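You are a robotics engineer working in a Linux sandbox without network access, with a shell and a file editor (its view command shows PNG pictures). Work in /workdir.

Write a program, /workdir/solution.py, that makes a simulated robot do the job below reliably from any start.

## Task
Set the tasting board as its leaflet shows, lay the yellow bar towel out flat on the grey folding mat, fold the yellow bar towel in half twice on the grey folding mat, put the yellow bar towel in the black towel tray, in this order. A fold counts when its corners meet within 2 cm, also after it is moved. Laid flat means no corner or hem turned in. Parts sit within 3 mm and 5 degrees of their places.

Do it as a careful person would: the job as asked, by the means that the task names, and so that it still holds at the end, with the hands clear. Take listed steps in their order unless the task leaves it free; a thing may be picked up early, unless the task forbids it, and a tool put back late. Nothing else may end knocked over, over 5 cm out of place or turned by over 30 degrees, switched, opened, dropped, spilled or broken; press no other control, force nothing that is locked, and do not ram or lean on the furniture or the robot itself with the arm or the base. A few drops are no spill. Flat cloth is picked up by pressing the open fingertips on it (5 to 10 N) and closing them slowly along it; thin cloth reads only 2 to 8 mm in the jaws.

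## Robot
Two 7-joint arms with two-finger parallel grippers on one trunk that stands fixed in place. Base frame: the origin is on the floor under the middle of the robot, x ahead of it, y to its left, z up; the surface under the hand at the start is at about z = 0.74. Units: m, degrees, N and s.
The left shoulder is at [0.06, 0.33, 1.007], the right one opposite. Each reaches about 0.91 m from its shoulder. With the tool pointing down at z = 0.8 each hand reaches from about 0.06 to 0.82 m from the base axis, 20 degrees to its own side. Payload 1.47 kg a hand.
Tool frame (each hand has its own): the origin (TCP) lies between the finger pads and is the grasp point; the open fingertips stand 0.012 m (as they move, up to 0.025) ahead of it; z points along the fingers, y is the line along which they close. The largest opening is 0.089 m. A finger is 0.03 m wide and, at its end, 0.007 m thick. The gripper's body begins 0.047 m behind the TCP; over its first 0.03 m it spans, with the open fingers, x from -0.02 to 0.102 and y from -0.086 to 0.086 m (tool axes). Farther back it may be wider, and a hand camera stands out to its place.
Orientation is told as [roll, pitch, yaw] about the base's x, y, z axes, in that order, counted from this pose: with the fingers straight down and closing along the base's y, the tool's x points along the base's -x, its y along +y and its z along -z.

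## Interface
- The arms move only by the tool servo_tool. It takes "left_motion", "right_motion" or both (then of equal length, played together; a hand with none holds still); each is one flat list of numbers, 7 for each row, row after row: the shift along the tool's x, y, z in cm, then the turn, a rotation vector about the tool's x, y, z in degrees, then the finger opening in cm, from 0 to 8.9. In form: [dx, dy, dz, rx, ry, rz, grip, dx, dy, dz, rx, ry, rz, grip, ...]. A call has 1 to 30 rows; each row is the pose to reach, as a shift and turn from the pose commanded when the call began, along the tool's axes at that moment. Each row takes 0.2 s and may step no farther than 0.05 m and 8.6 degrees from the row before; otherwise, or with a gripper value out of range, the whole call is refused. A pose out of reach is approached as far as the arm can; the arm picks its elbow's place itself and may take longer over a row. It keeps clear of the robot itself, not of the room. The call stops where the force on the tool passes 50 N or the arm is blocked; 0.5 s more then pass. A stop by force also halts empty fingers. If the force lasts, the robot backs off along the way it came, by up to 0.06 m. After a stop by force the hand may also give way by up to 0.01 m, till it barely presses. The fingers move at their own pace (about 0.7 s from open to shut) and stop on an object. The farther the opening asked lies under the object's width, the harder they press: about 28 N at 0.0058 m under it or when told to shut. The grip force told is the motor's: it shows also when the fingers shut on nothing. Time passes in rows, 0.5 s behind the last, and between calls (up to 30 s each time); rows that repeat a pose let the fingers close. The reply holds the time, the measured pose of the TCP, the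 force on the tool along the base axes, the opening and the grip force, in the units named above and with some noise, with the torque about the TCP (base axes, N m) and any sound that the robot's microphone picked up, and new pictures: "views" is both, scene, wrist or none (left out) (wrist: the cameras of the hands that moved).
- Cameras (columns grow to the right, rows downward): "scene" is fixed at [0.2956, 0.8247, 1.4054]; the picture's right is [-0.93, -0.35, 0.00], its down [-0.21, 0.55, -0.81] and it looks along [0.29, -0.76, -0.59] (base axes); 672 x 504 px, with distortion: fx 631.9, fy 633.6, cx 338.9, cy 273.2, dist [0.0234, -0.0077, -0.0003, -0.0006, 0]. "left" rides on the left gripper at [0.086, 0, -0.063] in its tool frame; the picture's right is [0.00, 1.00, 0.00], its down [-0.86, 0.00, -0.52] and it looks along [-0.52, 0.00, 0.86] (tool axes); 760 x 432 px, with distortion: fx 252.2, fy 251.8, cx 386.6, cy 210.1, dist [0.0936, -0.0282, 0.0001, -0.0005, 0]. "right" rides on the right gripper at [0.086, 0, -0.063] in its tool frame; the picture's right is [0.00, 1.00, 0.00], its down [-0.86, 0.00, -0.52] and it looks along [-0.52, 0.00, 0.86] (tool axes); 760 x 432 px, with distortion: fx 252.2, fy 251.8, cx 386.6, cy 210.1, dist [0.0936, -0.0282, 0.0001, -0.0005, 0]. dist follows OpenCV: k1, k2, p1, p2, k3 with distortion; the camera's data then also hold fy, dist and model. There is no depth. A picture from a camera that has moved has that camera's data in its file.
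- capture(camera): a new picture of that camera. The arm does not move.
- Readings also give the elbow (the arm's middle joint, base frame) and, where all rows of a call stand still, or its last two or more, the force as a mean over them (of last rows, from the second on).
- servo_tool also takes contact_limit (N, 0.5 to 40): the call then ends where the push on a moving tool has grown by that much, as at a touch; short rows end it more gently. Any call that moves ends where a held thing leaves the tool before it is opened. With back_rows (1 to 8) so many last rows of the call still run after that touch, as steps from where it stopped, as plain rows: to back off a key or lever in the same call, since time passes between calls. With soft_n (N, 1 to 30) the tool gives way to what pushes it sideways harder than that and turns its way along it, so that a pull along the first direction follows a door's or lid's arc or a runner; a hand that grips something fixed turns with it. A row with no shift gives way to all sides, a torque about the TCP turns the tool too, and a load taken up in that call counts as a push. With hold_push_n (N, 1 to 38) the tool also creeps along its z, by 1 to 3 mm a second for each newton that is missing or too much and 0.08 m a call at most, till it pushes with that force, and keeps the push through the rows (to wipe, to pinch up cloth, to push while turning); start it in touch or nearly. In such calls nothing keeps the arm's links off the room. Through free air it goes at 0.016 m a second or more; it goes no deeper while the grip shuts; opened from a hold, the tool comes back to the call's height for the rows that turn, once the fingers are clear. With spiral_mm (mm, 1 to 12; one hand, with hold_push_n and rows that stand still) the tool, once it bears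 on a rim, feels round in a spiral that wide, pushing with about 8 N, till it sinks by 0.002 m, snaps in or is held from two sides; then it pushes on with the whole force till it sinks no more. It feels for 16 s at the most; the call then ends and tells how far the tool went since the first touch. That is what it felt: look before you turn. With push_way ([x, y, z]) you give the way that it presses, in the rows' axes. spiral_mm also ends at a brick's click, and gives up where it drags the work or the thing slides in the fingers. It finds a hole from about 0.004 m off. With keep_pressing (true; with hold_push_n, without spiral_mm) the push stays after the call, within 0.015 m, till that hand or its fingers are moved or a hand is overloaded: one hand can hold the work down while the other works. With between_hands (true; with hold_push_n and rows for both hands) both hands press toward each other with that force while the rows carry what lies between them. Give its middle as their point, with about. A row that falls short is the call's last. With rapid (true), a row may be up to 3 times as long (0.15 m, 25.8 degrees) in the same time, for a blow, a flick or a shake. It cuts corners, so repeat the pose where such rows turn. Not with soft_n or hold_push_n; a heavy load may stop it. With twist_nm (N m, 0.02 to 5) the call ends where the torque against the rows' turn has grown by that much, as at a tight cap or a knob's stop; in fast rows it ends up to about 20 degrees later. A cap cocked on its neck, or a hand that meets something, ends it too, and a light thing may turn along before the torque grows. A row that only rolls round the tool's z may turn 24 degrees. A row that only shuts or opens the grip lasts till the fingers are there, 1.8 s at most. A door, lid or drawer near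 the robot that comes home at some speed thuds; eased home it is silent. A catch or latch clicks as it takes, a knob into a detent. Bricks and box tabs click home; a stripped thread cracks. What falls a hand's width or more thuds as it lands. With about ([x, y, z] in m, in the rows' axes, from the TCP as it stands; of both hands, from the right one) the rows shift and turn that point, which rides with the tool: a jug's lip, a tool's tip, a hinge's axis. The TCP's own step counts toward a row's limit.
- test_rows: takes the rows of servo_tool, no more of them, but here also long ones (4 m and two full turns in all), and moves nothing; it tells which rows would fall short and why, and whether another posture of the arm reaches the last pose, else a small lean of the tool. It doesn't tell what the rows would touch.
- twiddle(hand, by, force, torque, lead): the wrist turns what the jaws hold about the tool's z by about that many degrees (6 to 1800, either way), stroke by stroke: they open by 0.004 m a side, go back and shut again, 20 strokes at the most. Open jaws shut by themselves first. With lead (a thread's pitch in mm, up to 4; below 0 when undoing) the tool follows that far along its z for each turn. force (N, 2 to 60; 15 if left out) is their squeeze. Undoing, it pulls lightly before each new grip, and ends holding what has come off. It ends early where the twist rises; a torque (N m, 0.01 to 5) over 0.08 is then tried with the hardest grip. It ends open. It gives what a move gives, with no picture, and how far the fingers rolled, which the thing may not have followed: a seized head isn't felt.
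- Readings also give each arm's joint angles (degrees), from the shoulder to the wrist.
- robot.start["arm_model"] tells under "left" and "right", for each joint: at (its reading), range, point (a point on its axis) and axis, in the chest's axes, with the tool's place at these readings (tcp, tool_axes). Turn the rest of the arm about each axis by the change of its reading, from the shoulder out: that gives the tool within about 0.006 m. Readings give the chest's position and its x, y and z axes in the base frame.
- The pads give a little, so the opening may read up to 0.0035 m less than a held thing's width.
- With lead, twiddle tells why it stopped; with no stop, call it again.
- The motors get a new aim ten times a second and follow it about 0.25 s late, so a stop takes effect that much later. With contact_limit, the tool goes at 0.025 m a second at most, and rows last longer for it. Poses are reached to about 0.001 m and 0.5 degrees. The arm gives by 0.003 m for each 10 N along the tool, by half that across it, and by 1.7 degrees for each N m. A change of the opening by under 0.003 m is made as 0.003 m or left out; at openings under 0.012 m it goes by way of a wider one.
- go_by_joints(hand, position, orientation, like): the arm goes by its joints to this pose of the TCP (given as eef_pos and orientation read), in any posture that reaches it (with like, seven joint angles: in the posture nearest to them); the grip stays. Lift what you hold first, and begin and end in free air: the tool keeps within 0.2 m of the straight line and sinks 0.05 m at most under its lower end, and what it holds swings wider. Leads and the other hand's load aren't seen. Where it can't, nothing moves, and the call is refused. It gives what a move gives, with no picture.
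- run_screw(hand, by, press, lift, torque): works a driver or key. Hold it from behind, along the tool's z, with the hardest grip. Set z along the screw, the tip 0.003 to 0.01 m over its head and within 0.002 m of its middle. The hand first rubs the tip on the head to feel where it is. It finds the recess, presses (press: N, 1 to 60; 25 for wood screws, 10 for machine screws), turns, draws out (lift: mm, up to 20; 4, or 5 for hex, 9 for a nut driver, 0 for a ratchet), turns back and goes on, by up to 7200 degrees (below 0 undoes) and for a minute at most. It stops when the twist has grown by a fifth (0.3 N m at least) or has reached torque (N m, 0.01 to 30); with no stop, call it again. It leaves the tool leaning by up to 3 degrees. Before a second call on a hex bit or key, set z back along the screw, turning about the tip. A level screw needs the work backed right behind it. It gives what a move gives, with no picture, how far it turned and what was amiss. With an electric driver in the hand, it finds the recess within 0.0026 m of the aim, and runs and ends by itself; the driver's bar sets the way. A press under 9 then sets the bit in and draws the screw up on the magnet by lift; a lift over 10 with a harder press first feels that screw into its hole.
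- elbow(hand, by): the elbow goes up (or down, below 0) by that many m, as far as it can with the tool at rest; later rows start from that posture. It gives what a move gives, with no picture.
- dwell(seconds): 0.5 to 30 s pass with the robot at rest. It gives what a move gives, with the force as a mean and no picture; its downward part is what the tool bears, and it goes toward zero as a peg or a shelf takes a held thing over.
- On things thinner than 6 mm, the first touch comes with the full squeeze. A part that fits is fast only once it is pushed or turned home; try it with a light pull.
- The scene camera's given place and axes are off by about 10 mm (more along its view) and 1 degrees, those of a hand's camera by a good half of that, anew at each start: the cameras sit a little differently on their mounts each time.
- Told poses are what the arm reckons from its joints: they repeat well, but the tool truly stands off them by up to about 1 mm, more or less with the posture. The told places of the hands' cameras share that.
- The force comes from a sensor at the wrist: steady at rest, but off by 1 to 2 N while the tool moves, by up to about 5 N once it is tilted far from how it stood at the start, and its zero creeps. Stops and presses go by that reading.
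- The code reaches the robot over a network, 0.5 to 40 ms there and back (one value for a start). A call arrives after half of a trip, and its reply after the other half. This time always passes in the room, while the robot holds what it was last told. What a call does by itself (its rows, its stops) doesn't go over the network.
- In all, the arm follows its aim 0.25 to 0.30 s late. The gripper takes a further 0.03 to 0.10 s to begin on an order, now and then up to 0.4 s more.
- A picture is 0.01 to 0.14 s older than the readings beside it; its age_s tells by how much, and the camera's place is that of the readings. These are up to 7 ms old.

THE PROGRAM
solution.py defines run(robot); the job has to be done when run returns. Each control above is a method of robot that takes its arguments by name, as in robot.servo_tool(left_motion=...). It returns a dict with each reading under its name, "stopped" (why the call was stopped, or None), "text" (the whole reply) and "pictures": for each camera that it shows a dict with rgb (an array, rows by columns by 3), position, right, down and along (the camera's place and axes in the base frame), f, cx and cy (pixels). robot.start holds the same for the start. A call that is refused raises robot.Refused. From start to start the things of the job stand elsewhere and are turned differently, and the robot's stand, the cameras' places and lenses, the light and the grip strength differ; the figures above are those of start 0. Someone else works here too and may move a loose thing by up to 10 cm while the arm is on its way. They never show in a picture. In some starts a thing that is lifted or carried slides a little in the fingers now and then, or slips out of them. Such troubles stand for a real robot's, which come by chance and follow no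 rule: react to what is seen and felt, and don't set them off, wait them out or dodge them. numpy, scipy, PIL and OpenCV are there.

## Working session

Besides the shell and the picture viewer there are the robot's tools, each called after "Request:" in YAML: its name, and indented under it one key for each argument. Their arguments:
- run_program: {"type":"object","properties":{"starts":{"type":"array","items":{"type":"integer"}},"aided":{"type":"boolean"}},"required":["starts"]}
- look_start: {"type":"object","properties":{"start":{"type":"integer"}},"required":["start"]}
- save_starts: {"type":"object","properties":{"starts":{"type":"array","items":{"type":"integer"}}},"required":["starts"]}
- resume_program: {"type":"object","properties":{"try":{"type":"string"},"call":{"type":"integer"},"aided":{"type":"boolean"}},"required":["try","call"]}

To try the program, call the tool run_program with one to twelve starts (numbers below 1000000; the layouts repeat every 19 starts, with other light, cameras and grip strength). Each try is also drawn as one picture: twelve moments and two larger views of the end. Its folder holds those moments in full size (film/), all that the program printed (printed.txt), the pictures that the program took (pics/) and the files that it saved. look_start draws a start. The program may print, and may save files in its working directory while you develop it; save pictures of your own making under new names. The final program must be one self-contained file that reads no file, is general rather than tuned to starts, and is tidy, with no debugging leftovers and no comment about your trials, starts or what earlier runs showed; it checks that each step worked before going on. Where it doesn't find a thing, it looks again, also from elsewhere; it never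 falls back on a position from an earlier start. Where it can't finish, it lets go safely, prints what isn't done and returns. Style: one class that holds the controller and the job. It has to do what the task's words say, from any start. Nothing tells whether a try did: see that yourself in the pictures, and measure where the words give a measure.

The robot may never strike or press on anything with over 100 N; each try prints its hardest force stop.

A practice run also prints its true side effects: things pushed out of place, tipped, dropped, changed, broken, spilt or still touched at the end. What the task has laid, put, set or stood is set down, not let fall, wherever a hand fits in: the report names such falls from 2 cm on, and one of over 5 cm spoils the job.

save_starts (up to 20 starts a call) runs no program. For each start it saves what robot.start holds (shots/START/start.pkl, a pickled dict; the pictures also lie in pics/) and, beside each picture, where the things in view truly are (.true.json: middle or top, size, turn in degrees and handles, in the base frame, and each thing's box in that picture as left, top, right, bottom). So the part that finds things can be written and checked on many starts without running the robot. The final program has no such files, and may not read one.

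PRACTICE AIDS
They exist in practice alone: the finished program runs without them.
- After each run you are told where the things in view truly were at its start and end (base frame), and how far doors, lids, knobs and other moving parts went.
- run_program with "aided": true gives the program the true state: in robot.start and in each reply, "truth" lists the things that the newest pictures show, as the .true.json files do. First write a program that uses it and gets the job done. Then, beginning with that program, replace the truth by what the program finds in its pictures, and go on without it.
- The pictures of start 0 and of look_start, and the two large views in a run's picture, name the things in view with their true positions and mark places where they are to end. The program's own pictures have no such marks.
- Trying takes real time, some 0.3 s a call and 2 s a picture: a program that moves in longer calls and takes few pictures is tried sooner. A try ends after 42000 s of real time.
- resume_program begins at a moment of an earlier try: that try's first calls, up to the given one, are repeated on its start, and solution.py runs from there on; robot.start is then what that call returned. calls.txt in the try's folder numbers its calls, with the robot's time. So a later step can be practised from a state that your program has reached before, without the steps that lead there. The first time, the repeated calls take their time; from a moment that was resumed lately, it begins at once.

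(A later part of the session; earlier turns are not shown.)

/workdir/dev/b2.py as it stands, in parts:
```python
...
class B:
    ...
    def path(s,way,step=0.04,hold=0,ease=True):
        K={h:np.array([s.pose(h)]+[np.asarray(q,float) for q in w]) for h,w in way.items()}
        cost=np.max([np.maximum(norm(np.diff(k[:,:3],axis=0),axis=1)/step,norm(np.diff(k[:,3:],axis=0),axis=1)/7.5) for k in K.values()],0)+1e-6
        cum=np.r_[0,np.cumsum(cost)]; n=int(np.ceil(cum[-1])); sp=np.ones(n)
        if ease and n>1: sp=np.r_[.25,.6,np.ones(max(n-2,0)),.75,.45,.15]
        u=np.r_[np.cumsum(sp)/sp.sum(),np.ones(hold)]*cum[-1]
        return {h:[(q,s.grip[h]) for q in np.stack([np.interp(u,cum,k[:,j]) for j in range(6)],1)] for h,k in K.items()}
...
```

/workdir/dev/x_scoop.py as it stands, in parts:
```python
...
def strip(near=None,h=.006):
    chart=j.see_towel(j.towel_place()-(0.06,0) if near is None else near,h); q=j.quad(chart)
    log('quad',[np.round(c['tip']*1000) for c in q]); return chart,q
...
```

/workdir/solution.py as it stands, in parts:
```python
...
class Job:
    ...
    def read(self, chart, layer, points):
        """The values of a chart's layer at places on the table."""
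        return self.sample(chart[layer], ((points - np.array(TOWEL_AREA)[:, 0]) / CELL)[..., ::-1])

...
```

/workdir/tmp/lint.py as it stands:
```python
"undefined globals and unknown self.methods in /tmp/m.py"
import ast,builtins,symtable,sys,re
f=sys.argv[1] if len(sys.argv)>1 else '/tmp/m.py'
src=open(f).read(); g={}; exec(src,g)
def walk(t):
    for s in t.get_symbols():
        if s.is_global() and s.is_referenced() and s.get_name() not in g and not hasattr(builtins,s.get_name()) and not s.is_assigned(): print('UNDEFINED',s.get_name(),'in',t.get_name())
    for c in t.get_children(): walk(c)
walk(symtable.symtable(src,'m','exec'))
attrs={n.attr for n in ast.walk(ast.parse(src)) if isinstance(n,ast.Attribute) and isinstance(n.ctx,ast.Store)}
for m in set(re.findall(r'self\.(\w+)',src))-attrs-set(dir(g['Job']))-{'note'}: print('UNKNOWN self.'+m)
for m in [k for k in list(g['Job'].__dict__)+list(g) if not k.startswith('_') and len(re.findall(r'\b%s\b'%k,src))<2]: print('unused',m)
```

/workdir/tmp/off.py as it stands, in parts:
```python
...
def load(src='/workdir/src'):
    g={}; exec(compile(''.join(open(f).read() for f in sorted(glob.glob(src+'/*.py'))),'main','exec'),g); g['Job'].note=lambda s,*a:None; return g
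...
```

Request:
resume_program:
  try: "204_start636"
  call: 325
  aided: true

```text
start 636: the program ran to its end; ended at 649 s after 25 calls; force stops 0; side effects: bar towel is still touched; picture: runs/205_start636/film.png
truly, at the start (base frame, m): tasting board middle [0.518, 0.248, 0.752], turned -92.0 degrees; orange tasting cup middle [0.353, 0.201, 0.766], turned -138.0 degrees; orange name sign middle [0.346, 0.299, 0.78], turned -169.0 degrees; green tasting cup middle [0.313, 0.466, 0.766], turned -25.0 degrees; green name sign middle [0.413, 0.378, 0.78], turned 6.0 degrees; purple tasting cup middle [0.333, 0.362, 0.766], turned 90.0 degrees; purple name sign middle [0.432, 0.468, 0.78], turned -89.0 degrees; cocoa shaker middle [0.423, 0.198, 0.769], turned 157.0 degrees; yellow bar towel middle [0.701, -0.027, 0.744], its own corners [[0.671, 0.163, 0.741], [0.722, 0.019, 0.743], [0.711, -0.111, 0.744], [0.661, 0.096, 0.742]], 44% lying open; grey folding mat top [0.47, -0.1, 0.74], turned 90.0 degrees; black towel tray inside top [0.72, 0.355, 0.744], turned 90.0 degrees; black towel tray middle [0.72, 0.355, 0.752], turned -90.0 degrees
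truly, at the end (base frame, m): tasting board middle [0.518, 0.248, 0.752], turned -92.0 degrees; orange tasting cup middle [0.502, 0.338, 0.778], turned -30.0 degrees; orange name sign middle [0.557, 0.335, 0.789], turned -91.0 degrees; green tasting cup middle [0.5, 0.271, 0.778], turned -146.0 degrees; green name sign middle [0.555, 0.269, 0.789], turned -92.0 degrees; purple tasting cup middle [0.498, 0.206, 0.778], turned -12.0 degrees; purple name sign middle [0.552, 0.203, 0.789], turned -91.0 degrees; cocoa shaker middle [0.541, 0.142, 0.781], turned 85.0 degrees; yellow bar towel middle [0.719, 0.302, 0.759], its own corners [[0.782, 0.501, 0.796], [0.815, 0.382, 0.745], [0.772, 0.115, 0.741], [0.751, 0.112, 0.746]], 40% lying open; grey folding mat top [0.47, -0.1, 0.74], turned 90.0 degrees; black towel tray inside top [0.72, 0.355, 0.744], turned 90.0 degrees; black towel tray middle [0.72, 0.355, 0.752], turned -90.0 degrees; water glass lid middle [0.74, 0.79, 0.747], turned -90.0 degrees; leaflet middle [0.984, 0.3, 0.873], turned -90.0 degrees; valve stand middle [0.65, 0.8, 0.753], turned 90.0 degrees; orange t-shirt middle [0.46, -0.505, 0.749], its own corners (two of the hem, then the upper outer ends) [[0.488, -0.49, 0.748], [0.566, -0.411, 0.755], [0.54, -0.73, 0.741], [0.561, -0.438, 0.748]], the middle of its top edge [0.584, -0.475, 0.742], 46% lying open
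```

```bash
cd /workdir && cp tmp/final_v6.py solution.py; cut -c1-200 runs/205*/log.txt; python - <<'E'
import glob,cv2,numpy as np
F=['runs/204_start636/pics/366_left.png']+[f for f in sorted(glob.glob('runs/205*/pics/*.png')) if 'scene' not in f]
T=[cv2.resize(cv2.imread(f),(456,259),interpolation=cv2.INTER_AREA) for f in F][:12]
while len(T)%3: T.append(T[0]*0)
cv2.imwrite('tmp/a.png',np.vstack([np.hstack(T[i:i+3]) for i in range(0,len(T),3)]))
E
```

```text
#1 S held [475 -13 769] al [-4 -3  3  4] lat [-7 -7  5  9] z [48 32 34  1] max 50 w 10.3 54.7 F [ 0.1  0.3 -0.4] tray [0, 0]
#2 look left [[482,-17,788],[482,-16,772],[470,-10,774],[466,-9,741]] top 792 open 0.24 d 16 33 50 13 19 35
#4 look right [[482,-17,788],[482,-16,772],[470,-10,774],[466,-9,741]] top 792 open 0.24 d 16 33 50 13 19 35
[ 0.424 -0.033] 92.1
w 10.3 [ 0.507 -0.021  0.789]
#7 look left [[553,-57,785],[561,-42,761],[555,-32,764],[547,-26,741]] top 789 open 0.25 d 29 25 54 12 32 29
w 10.8 [ 0.588 -0.017  0.786]
#9 look left [[611,-70,784],[622,-65,755],[621,-54,755],[613,-46,741]] top 786 open 0.24 d 31 18 49 11 34 25
w 10.8 [ 0.662 -0.004  0.784]
#11 look left [[680,-60,785],[667,-79,743],[666,-69,741],[660,-59,741]] top 787 open 0.25 d 47 11 48 10 47 21
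w 10.8 [0.701 0.066 0.79 ]
#13 look left [[745,25,783],[684,-77,742],[682,-66,741],[678,-55,741]] top 788 open 0.26 d 125 11 112 11 118 22
w 10.3 [0.727 0.136 0.806]
#15 look left [[779,106,802],[739,-13,743],[733,-6,741],[727,4,741]] top 804 open 0.27 d 138 11 129 9 135 20
w 10.3 [0.727 0.212 0.823]
#17 look left [[785,202,811],[772,75,741],[758,40,741],[751,49,741]] top 820 open 0.3 d 145 11 171 37 178 33
w 10.3 [0.726 0.291 0.818]
#19 look left [[784,291,803],[792,158,741],[777,95,741],[771,104,741]] top 815 open 0.31 d 146 10 197 64 205 57
w 10.3 [0.725 0.37  0.808]
#21 look left [[783,374,793],[800,237,745],[776,98,741],[770,107,741]] top 805 open 0.35 d 146 10 272 141 280 133
w 10.3 [0.725 0.45  0.806]
#23 look left [[783,456,795],[815,336,745],[773,99,741],[765,106,741]] top 804 open 0.37 d 133 10 354 240 361 235
w 10.3 [0.724 0.495 0.806]
#25 look left [[782,501,796],[815,382,745],[772,115,741],[751,112,746]] top 803 open 0.4 d 133 21 393 270 390 277
  t649 towed 89.314 10.3
```

View /workdir/tmp/a.png

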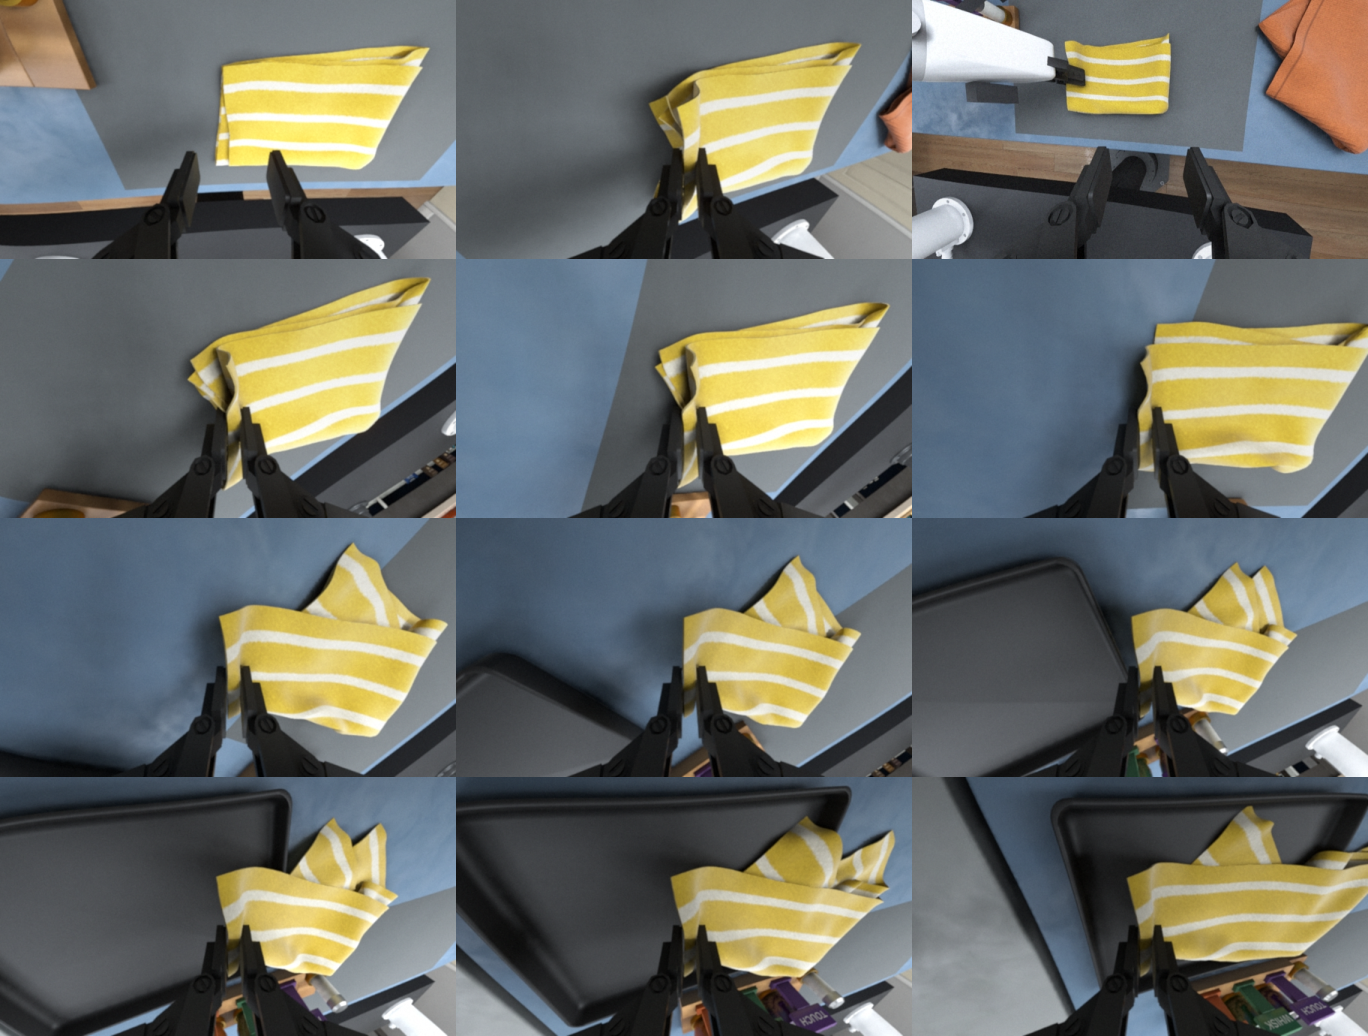

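```bash
cd /workdir && cmp solution.py tmp/final_v6.py && cmp solution.py runs/204_start642/solution.py && echo "solution.py is the tested version"; python tmp/stages.py 204; cp tmp/a.png tmp/stages204.png; python - <<'E'
import glob,cv2,os,json,numpy as np
T=[]
for s in (623,638,642):
    F=sorted(glob.glob('runs/204_start%d/pics/*.png'%s))[3:]
    first=[i for i,f in enumerate(F) if 'right' in f][0]
    row=[]
    for f in F[:first]:
        c=json.load(open(f[:-3]+'json')); c=c.get('camera',c)
        if c['position'][2]>1.07 and abs(c['right'][1])>.9 and c['position'][1]<.25:
            xs,ys=(np.arange(a,b,.0009)[::-1] for a,b in ((.15,.6),(-.05,.5))); P=np.stack(np.broadcast_arrays(xs[:,None],ys[None],.76),-1)-c['position']
            q=P@np.array([c['right'],c['down'],c['along']]).T; x,y=q[...,0]/q[...,2],q[...,1]/q[...,2]; r=np.minimum(x*x+y*y,3); g=1+c['dist'][0]*r+c['dist'][1]*r*r
            o=cv2.remap(cv2.imread(f),np.float32(c.get('f',c.get('fx'))*x*g+c['cx']),np.float32(c['fy']*y*g+c['cy']),cv2.INTER_LINEAR)
            o=cv2.resize(o,None,fx=.45,fy=.45,interpolation=cv2.INTER_AREA); cv2.putText(o,'%d %s'%(s,os.path.basename(f)[:3]),(3,12),0,.45,(0,0,255),1); row.append(o)
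    print(s,[os.path.basename(f)[:5] for f in F])
    while len(row)%6: row.append(row[0]*0)
    T+=row
cv2.imwrite('tmp/b.png',np.vstack([np.hstack(T[i:i+6]) for i in range(0,len(T),6)]))
E
```

```text
solution.py is the tested version
623 ['007_l', '011_l', '013_l', '016_l', '018_l', '021_l', '023_l', '027_l', '031_l', '037_l', '047_l', '051_l', '054_l', '061_l', '070_l', '074_l', '077_l', '083_l', '093_l', '096_l', '100_l', '106_l', '109_l', '113_l', '115_l', '117_l', '120_l', '123_l', '125_l', '128_l', '141_l', '144_l', '146_l', '156_l', '159_l', '161_l', '164_l', '166_l', '170_l', '173_l', '179_l', '187_l', '191_l', '194_l', '199_l', '202_l', '206_l', '208_l', '210_l', '212_l', '215_l', '217_l', '219_l', '233_l', '235_l', '237_l', '251_l', '254_l', '259_l', '267_l', '271_l', '274_l', '279_l', '287_l', '291_l', '294_l', '299_l', '307_l', '311_l', '313_l', '315_l', '317_l', '320_l', '326_l', '329_l', '331_l', '333_l', '336_l', '339_r', '341_r', '344_r', '346_r', '348_r', '350_r', '355_l', '362_r', '383_r', '386_r', '394_l', '410_r', '412_r', '433_r', '435_r', '437_l', '438_r', '450_r', '453_l', '471_l', '474_l', '494_r', '497_l', '499_l', '515_l', '518_l', '527_l', '530_l', '532_l', '534_l', '537_l', '540_l']
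638 ['007_l', '009_l', '013_l', '016_l', '018_l', '021_l', '023_l', '027_l', '031_l', '037_l', '047_l', '050_l', '054_l', '060_l', '066_l', '075_l', '079_l', '082_l', '088_l', '094_l', '103_l', '107_l', '110_l', '116_l', '125_l', '129_l', '132_l', '138_l', '147_l', '150_l', '153_l', '159_l', '168_l', '171_l', '175_l', '180_l', '183_l', '186_l', '189_l', '191_l', '194_l', '196_l', '199_l', '201_l', '215_l', '218_l', '220_l', '233_l', '236_l', '241_l', '250_l', '253_l', '255_l', '257_l', '260_l', '262_l', '264_r', '266_r', '269_r', '272_r', '274_r', '276_r', '285_r', '288_r', '291_l', '299_r', '318_r', '321_r', '329_l', '344_r', '346_r', '366_r', '368_r', '377_r', '380_r', '382_l', '383_r', '395_r', '398_l', '416_l', '418_l', '438_r', '442_l', '444_l', '459_l', '461_l', '469_l', '471_l', '473_l', '475_l', '478_l', '480_l']
642 ['007_l', '009_l', '012_l', '014_l', '017_l', '019_l', '022_l', '026_l', '029_l', '036_l', '041_l', '051_l', '055_l', '058_l', '065_l', '074_l', '078_l', '081_l', '087_l', '097_l', '100_l', '104_l', '110_l', '119_l', '122_l', '126_l', '131_l', '135_l', '138_l', '141_l', '143_l', '145_l', '149_l', '152_l', '157_l', '161_l', '163_l', '165_l', '168_l', '170_l', '173_l', '175_l', '177_l', '191_l', '193_l', '195_l', '208_l', '211_l', '216_l', '225_l', '228_l', '231_l', '237_l', '245_l', '248_l', '251_l', '257_l', '265_l', '269_l', '271_l', '273_l', '275_l', '279_l', '284_l', '287_l', '289_l', '292_l', '294_l', '298_r', '301_r', '303_r', '306_r', '308_r', '310_r', '314_l', '322_r', '341_r', '344_r', '352_l', '368_r', '370_r', '392_r', '394_r', '396_l', '397_r', '409_r', '412_l', '430_l', '432_l', '451_r', '456_l', '458_l', '474_l', '476_l', '484_l', '486_l', '488_l', '491_l', '493_l', '495_l']
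```

View /workdir/tmp/stages204.png

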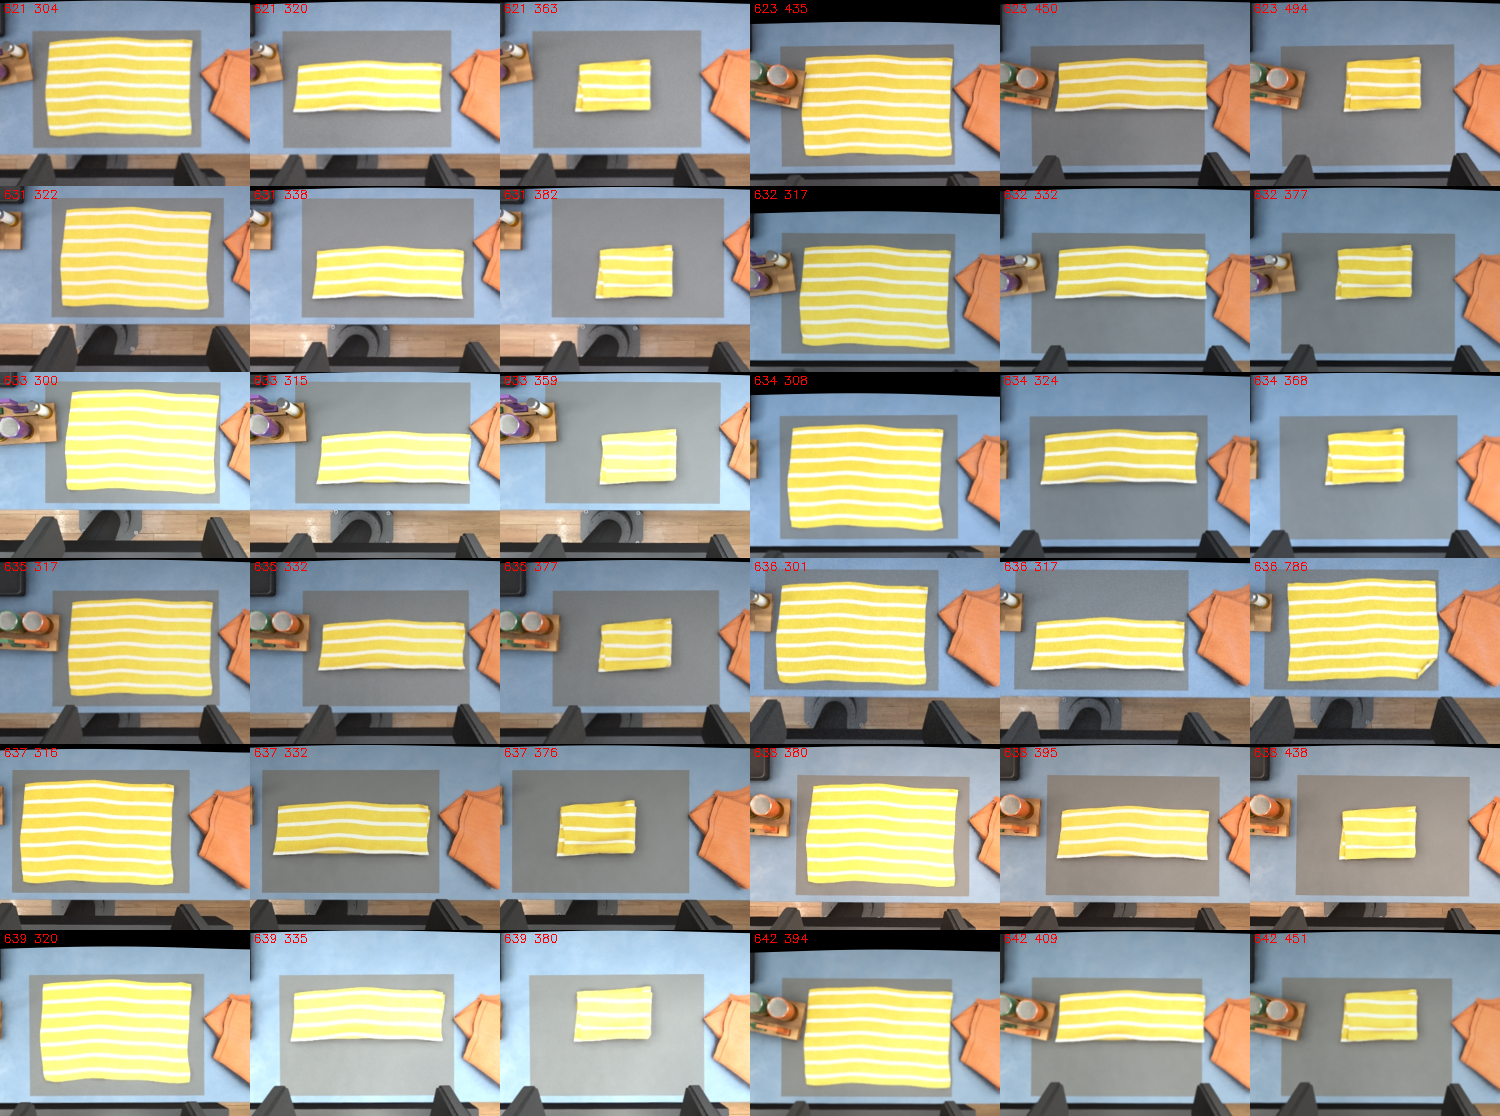

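View /workdir/tmp/b.png

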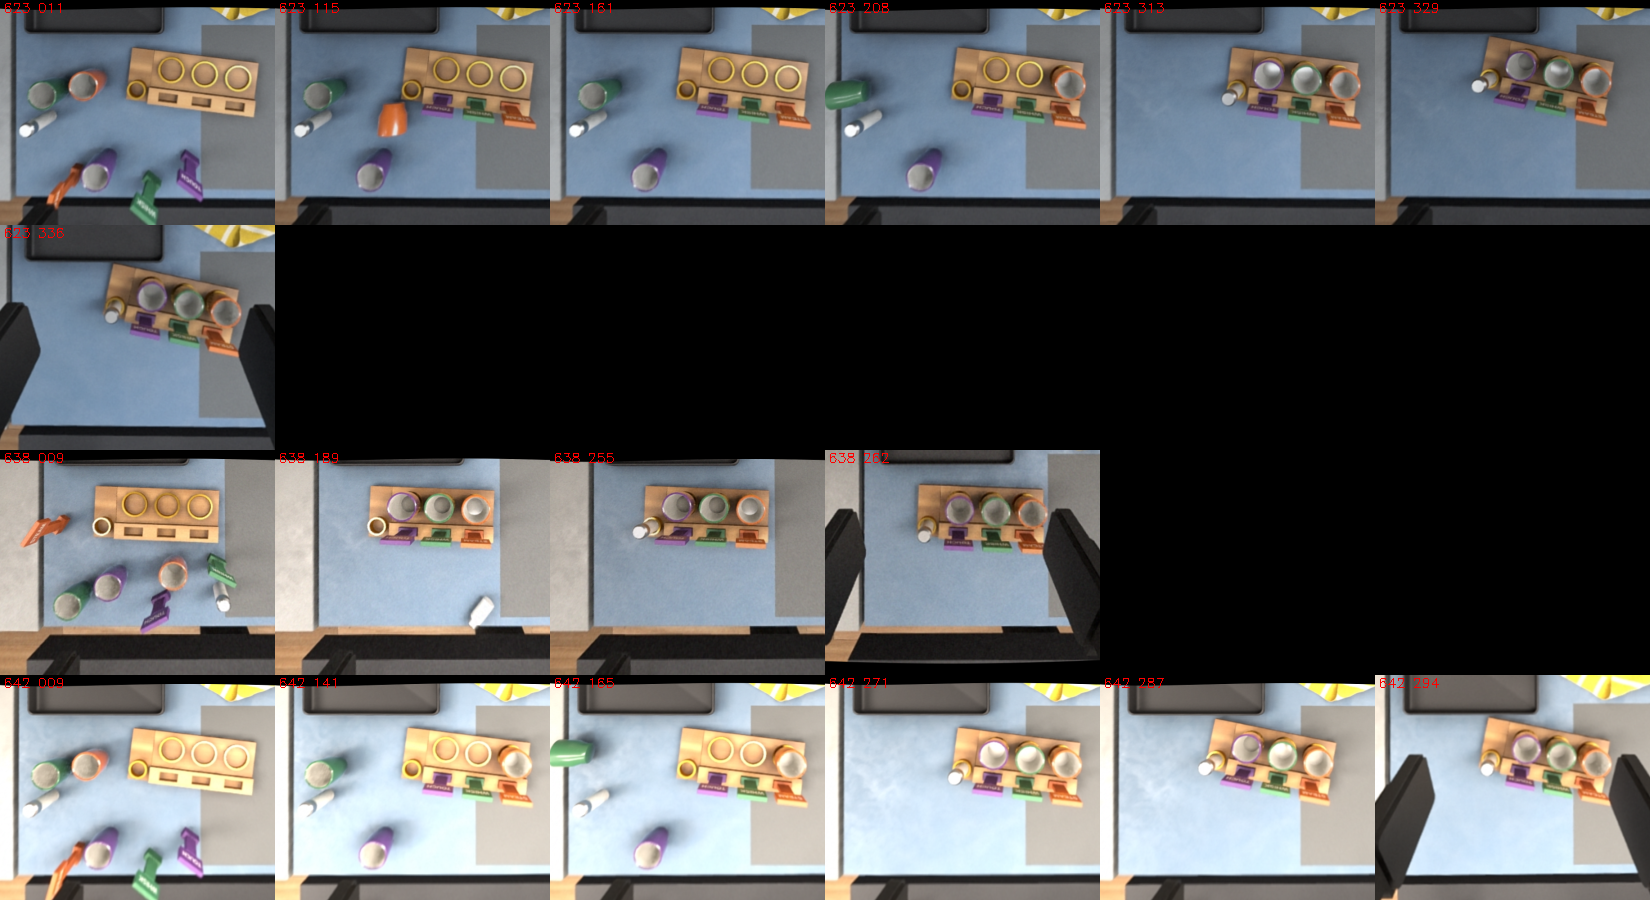

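```bash
cd /workdir && python - <<'E'
import glob,cv2,os,json,numpy as np
for r in sorted(glob.glob('runs/204*')):
    F=sorted(glob.glob(r+'/pics/*.png'))[3:]; first=[i for i,f in enumerate(F) if 'right' in f][0]
    hi=0
    for f in F[:first]:
        c=json.load(open(f[:-3]+'json')); c=c.get('camera',c); hi+=c['position'][2]>1.07
    print(r[-3:],'pictures before the towel',first,'from high up',hi,'printed:',open(r+'/printed.txt').read().strip()[:40])
T=[]
for s,ns in ((623,(100,106,109)),(623,(194,199,202)),(638,(175,180,183)),(642,(126,131,135)),(642,(152,157,161))):
    for n in ns:
        o=cv2.resize(cv2.imread('runs/204_start%d/pics/%03d_left.png'%(s,n)),(380,216),interpolation=cv2.INTER_AREA); cv2.putText(o,'%d %d'%(s,n),(3,12),0,.45,(0,0,255),1); T.append(o)
cv2.imwrite('tmp/b.png',np.vstack([np.hstack(T[i:i+3]) for i in range(0,len(T),3)]))
E
python tmp/lint.py solution.py; grep -nE "note\(|open\(|truth|pickle|imwrite|print\(|^class |^def run|^import|^from" solution.py; wc -l solution.py
```

```text
621 pictures before the towel 40 from high up 9 printed: 
623 pictures before the towel 78 from high up 25 printed: 
631 pictures before the towel 42 from high up 9 printed: 
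632 pictures before the towel 45 from high up 13 printed: 
633 pictures before the towel 40 from high up 9 printed: 
634 pictures before the towel 41 from high up 9 printed: 
635 pictures before the towel 45 from high up 13 printed: 
636 pictures before the towel 40 from high up 9 printed: Not done: lay the towel out, fold the to
637 pictures before the towel 40 from high up 9 printed: 
638 pictures before the towel 56 from high up 13 printed: 
639 pictures before the towel 40 from high up 9 printed: 
642 pictures before the towel 68 from high up 21 printed: 
7:import contextlib
8:import itertools
10:import cv2
11:import numpy as np
12:from numpy.linalg import norm
13:from scipy import ndimage
14:from scipy.spatial.transform import Rotation
291:class Job:
1539:    def lies_open(self, chart, slack):
1579:            if self.lies_open(chart, 0.018) and not (curled or stuck):
1584:                if self.lies_open(chart, 0.045) and stuck:
1587:                elif self.lies_open(chart, 0.045) and curled and strokes < 2:
1932:            print(f'Not done: {", ".join(self.undone)} ({error}).')
1937:def run(robot):
1938 solution.py
```

View /workdir/tmp/b.png

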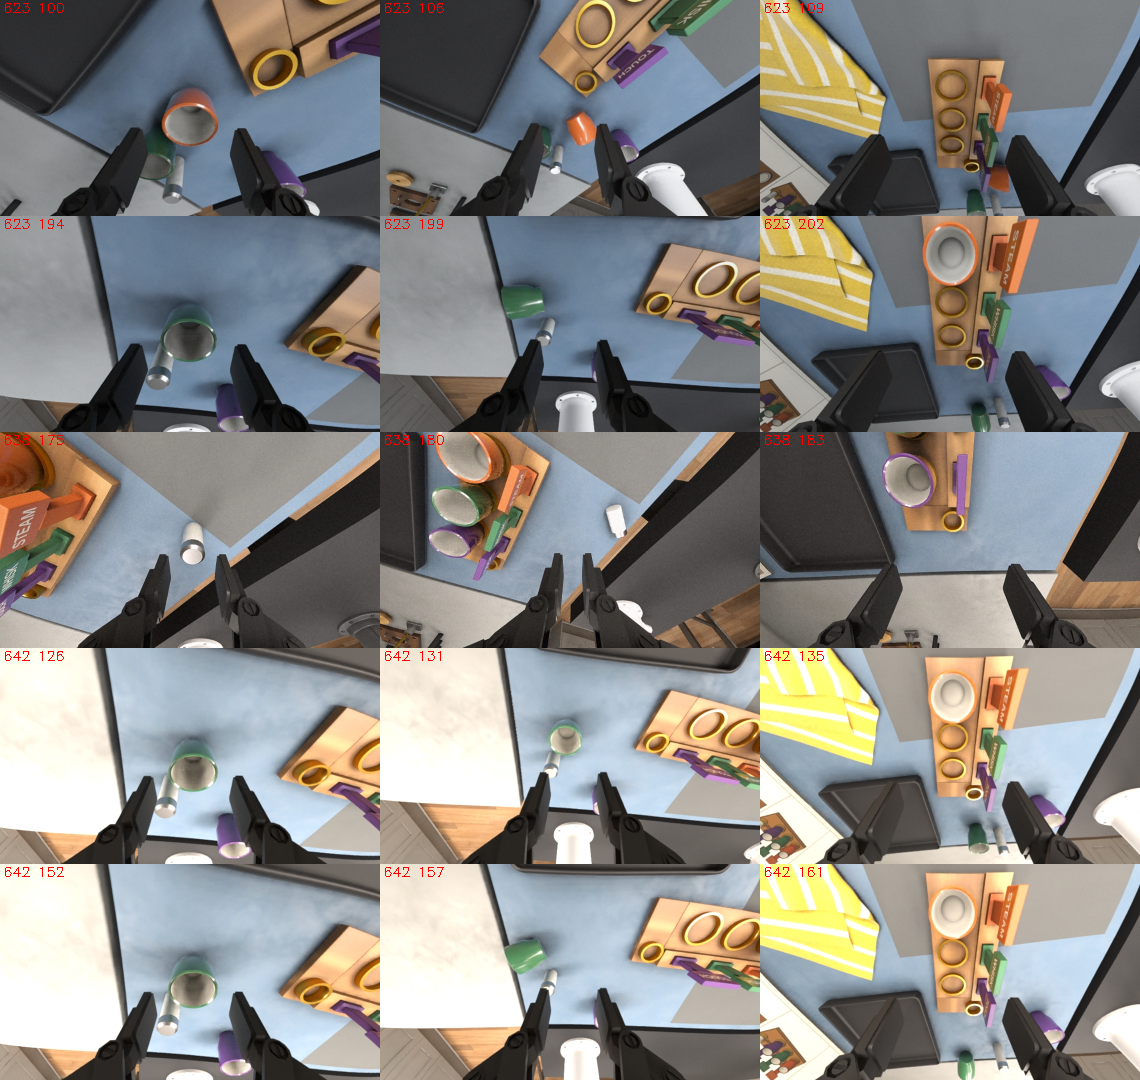

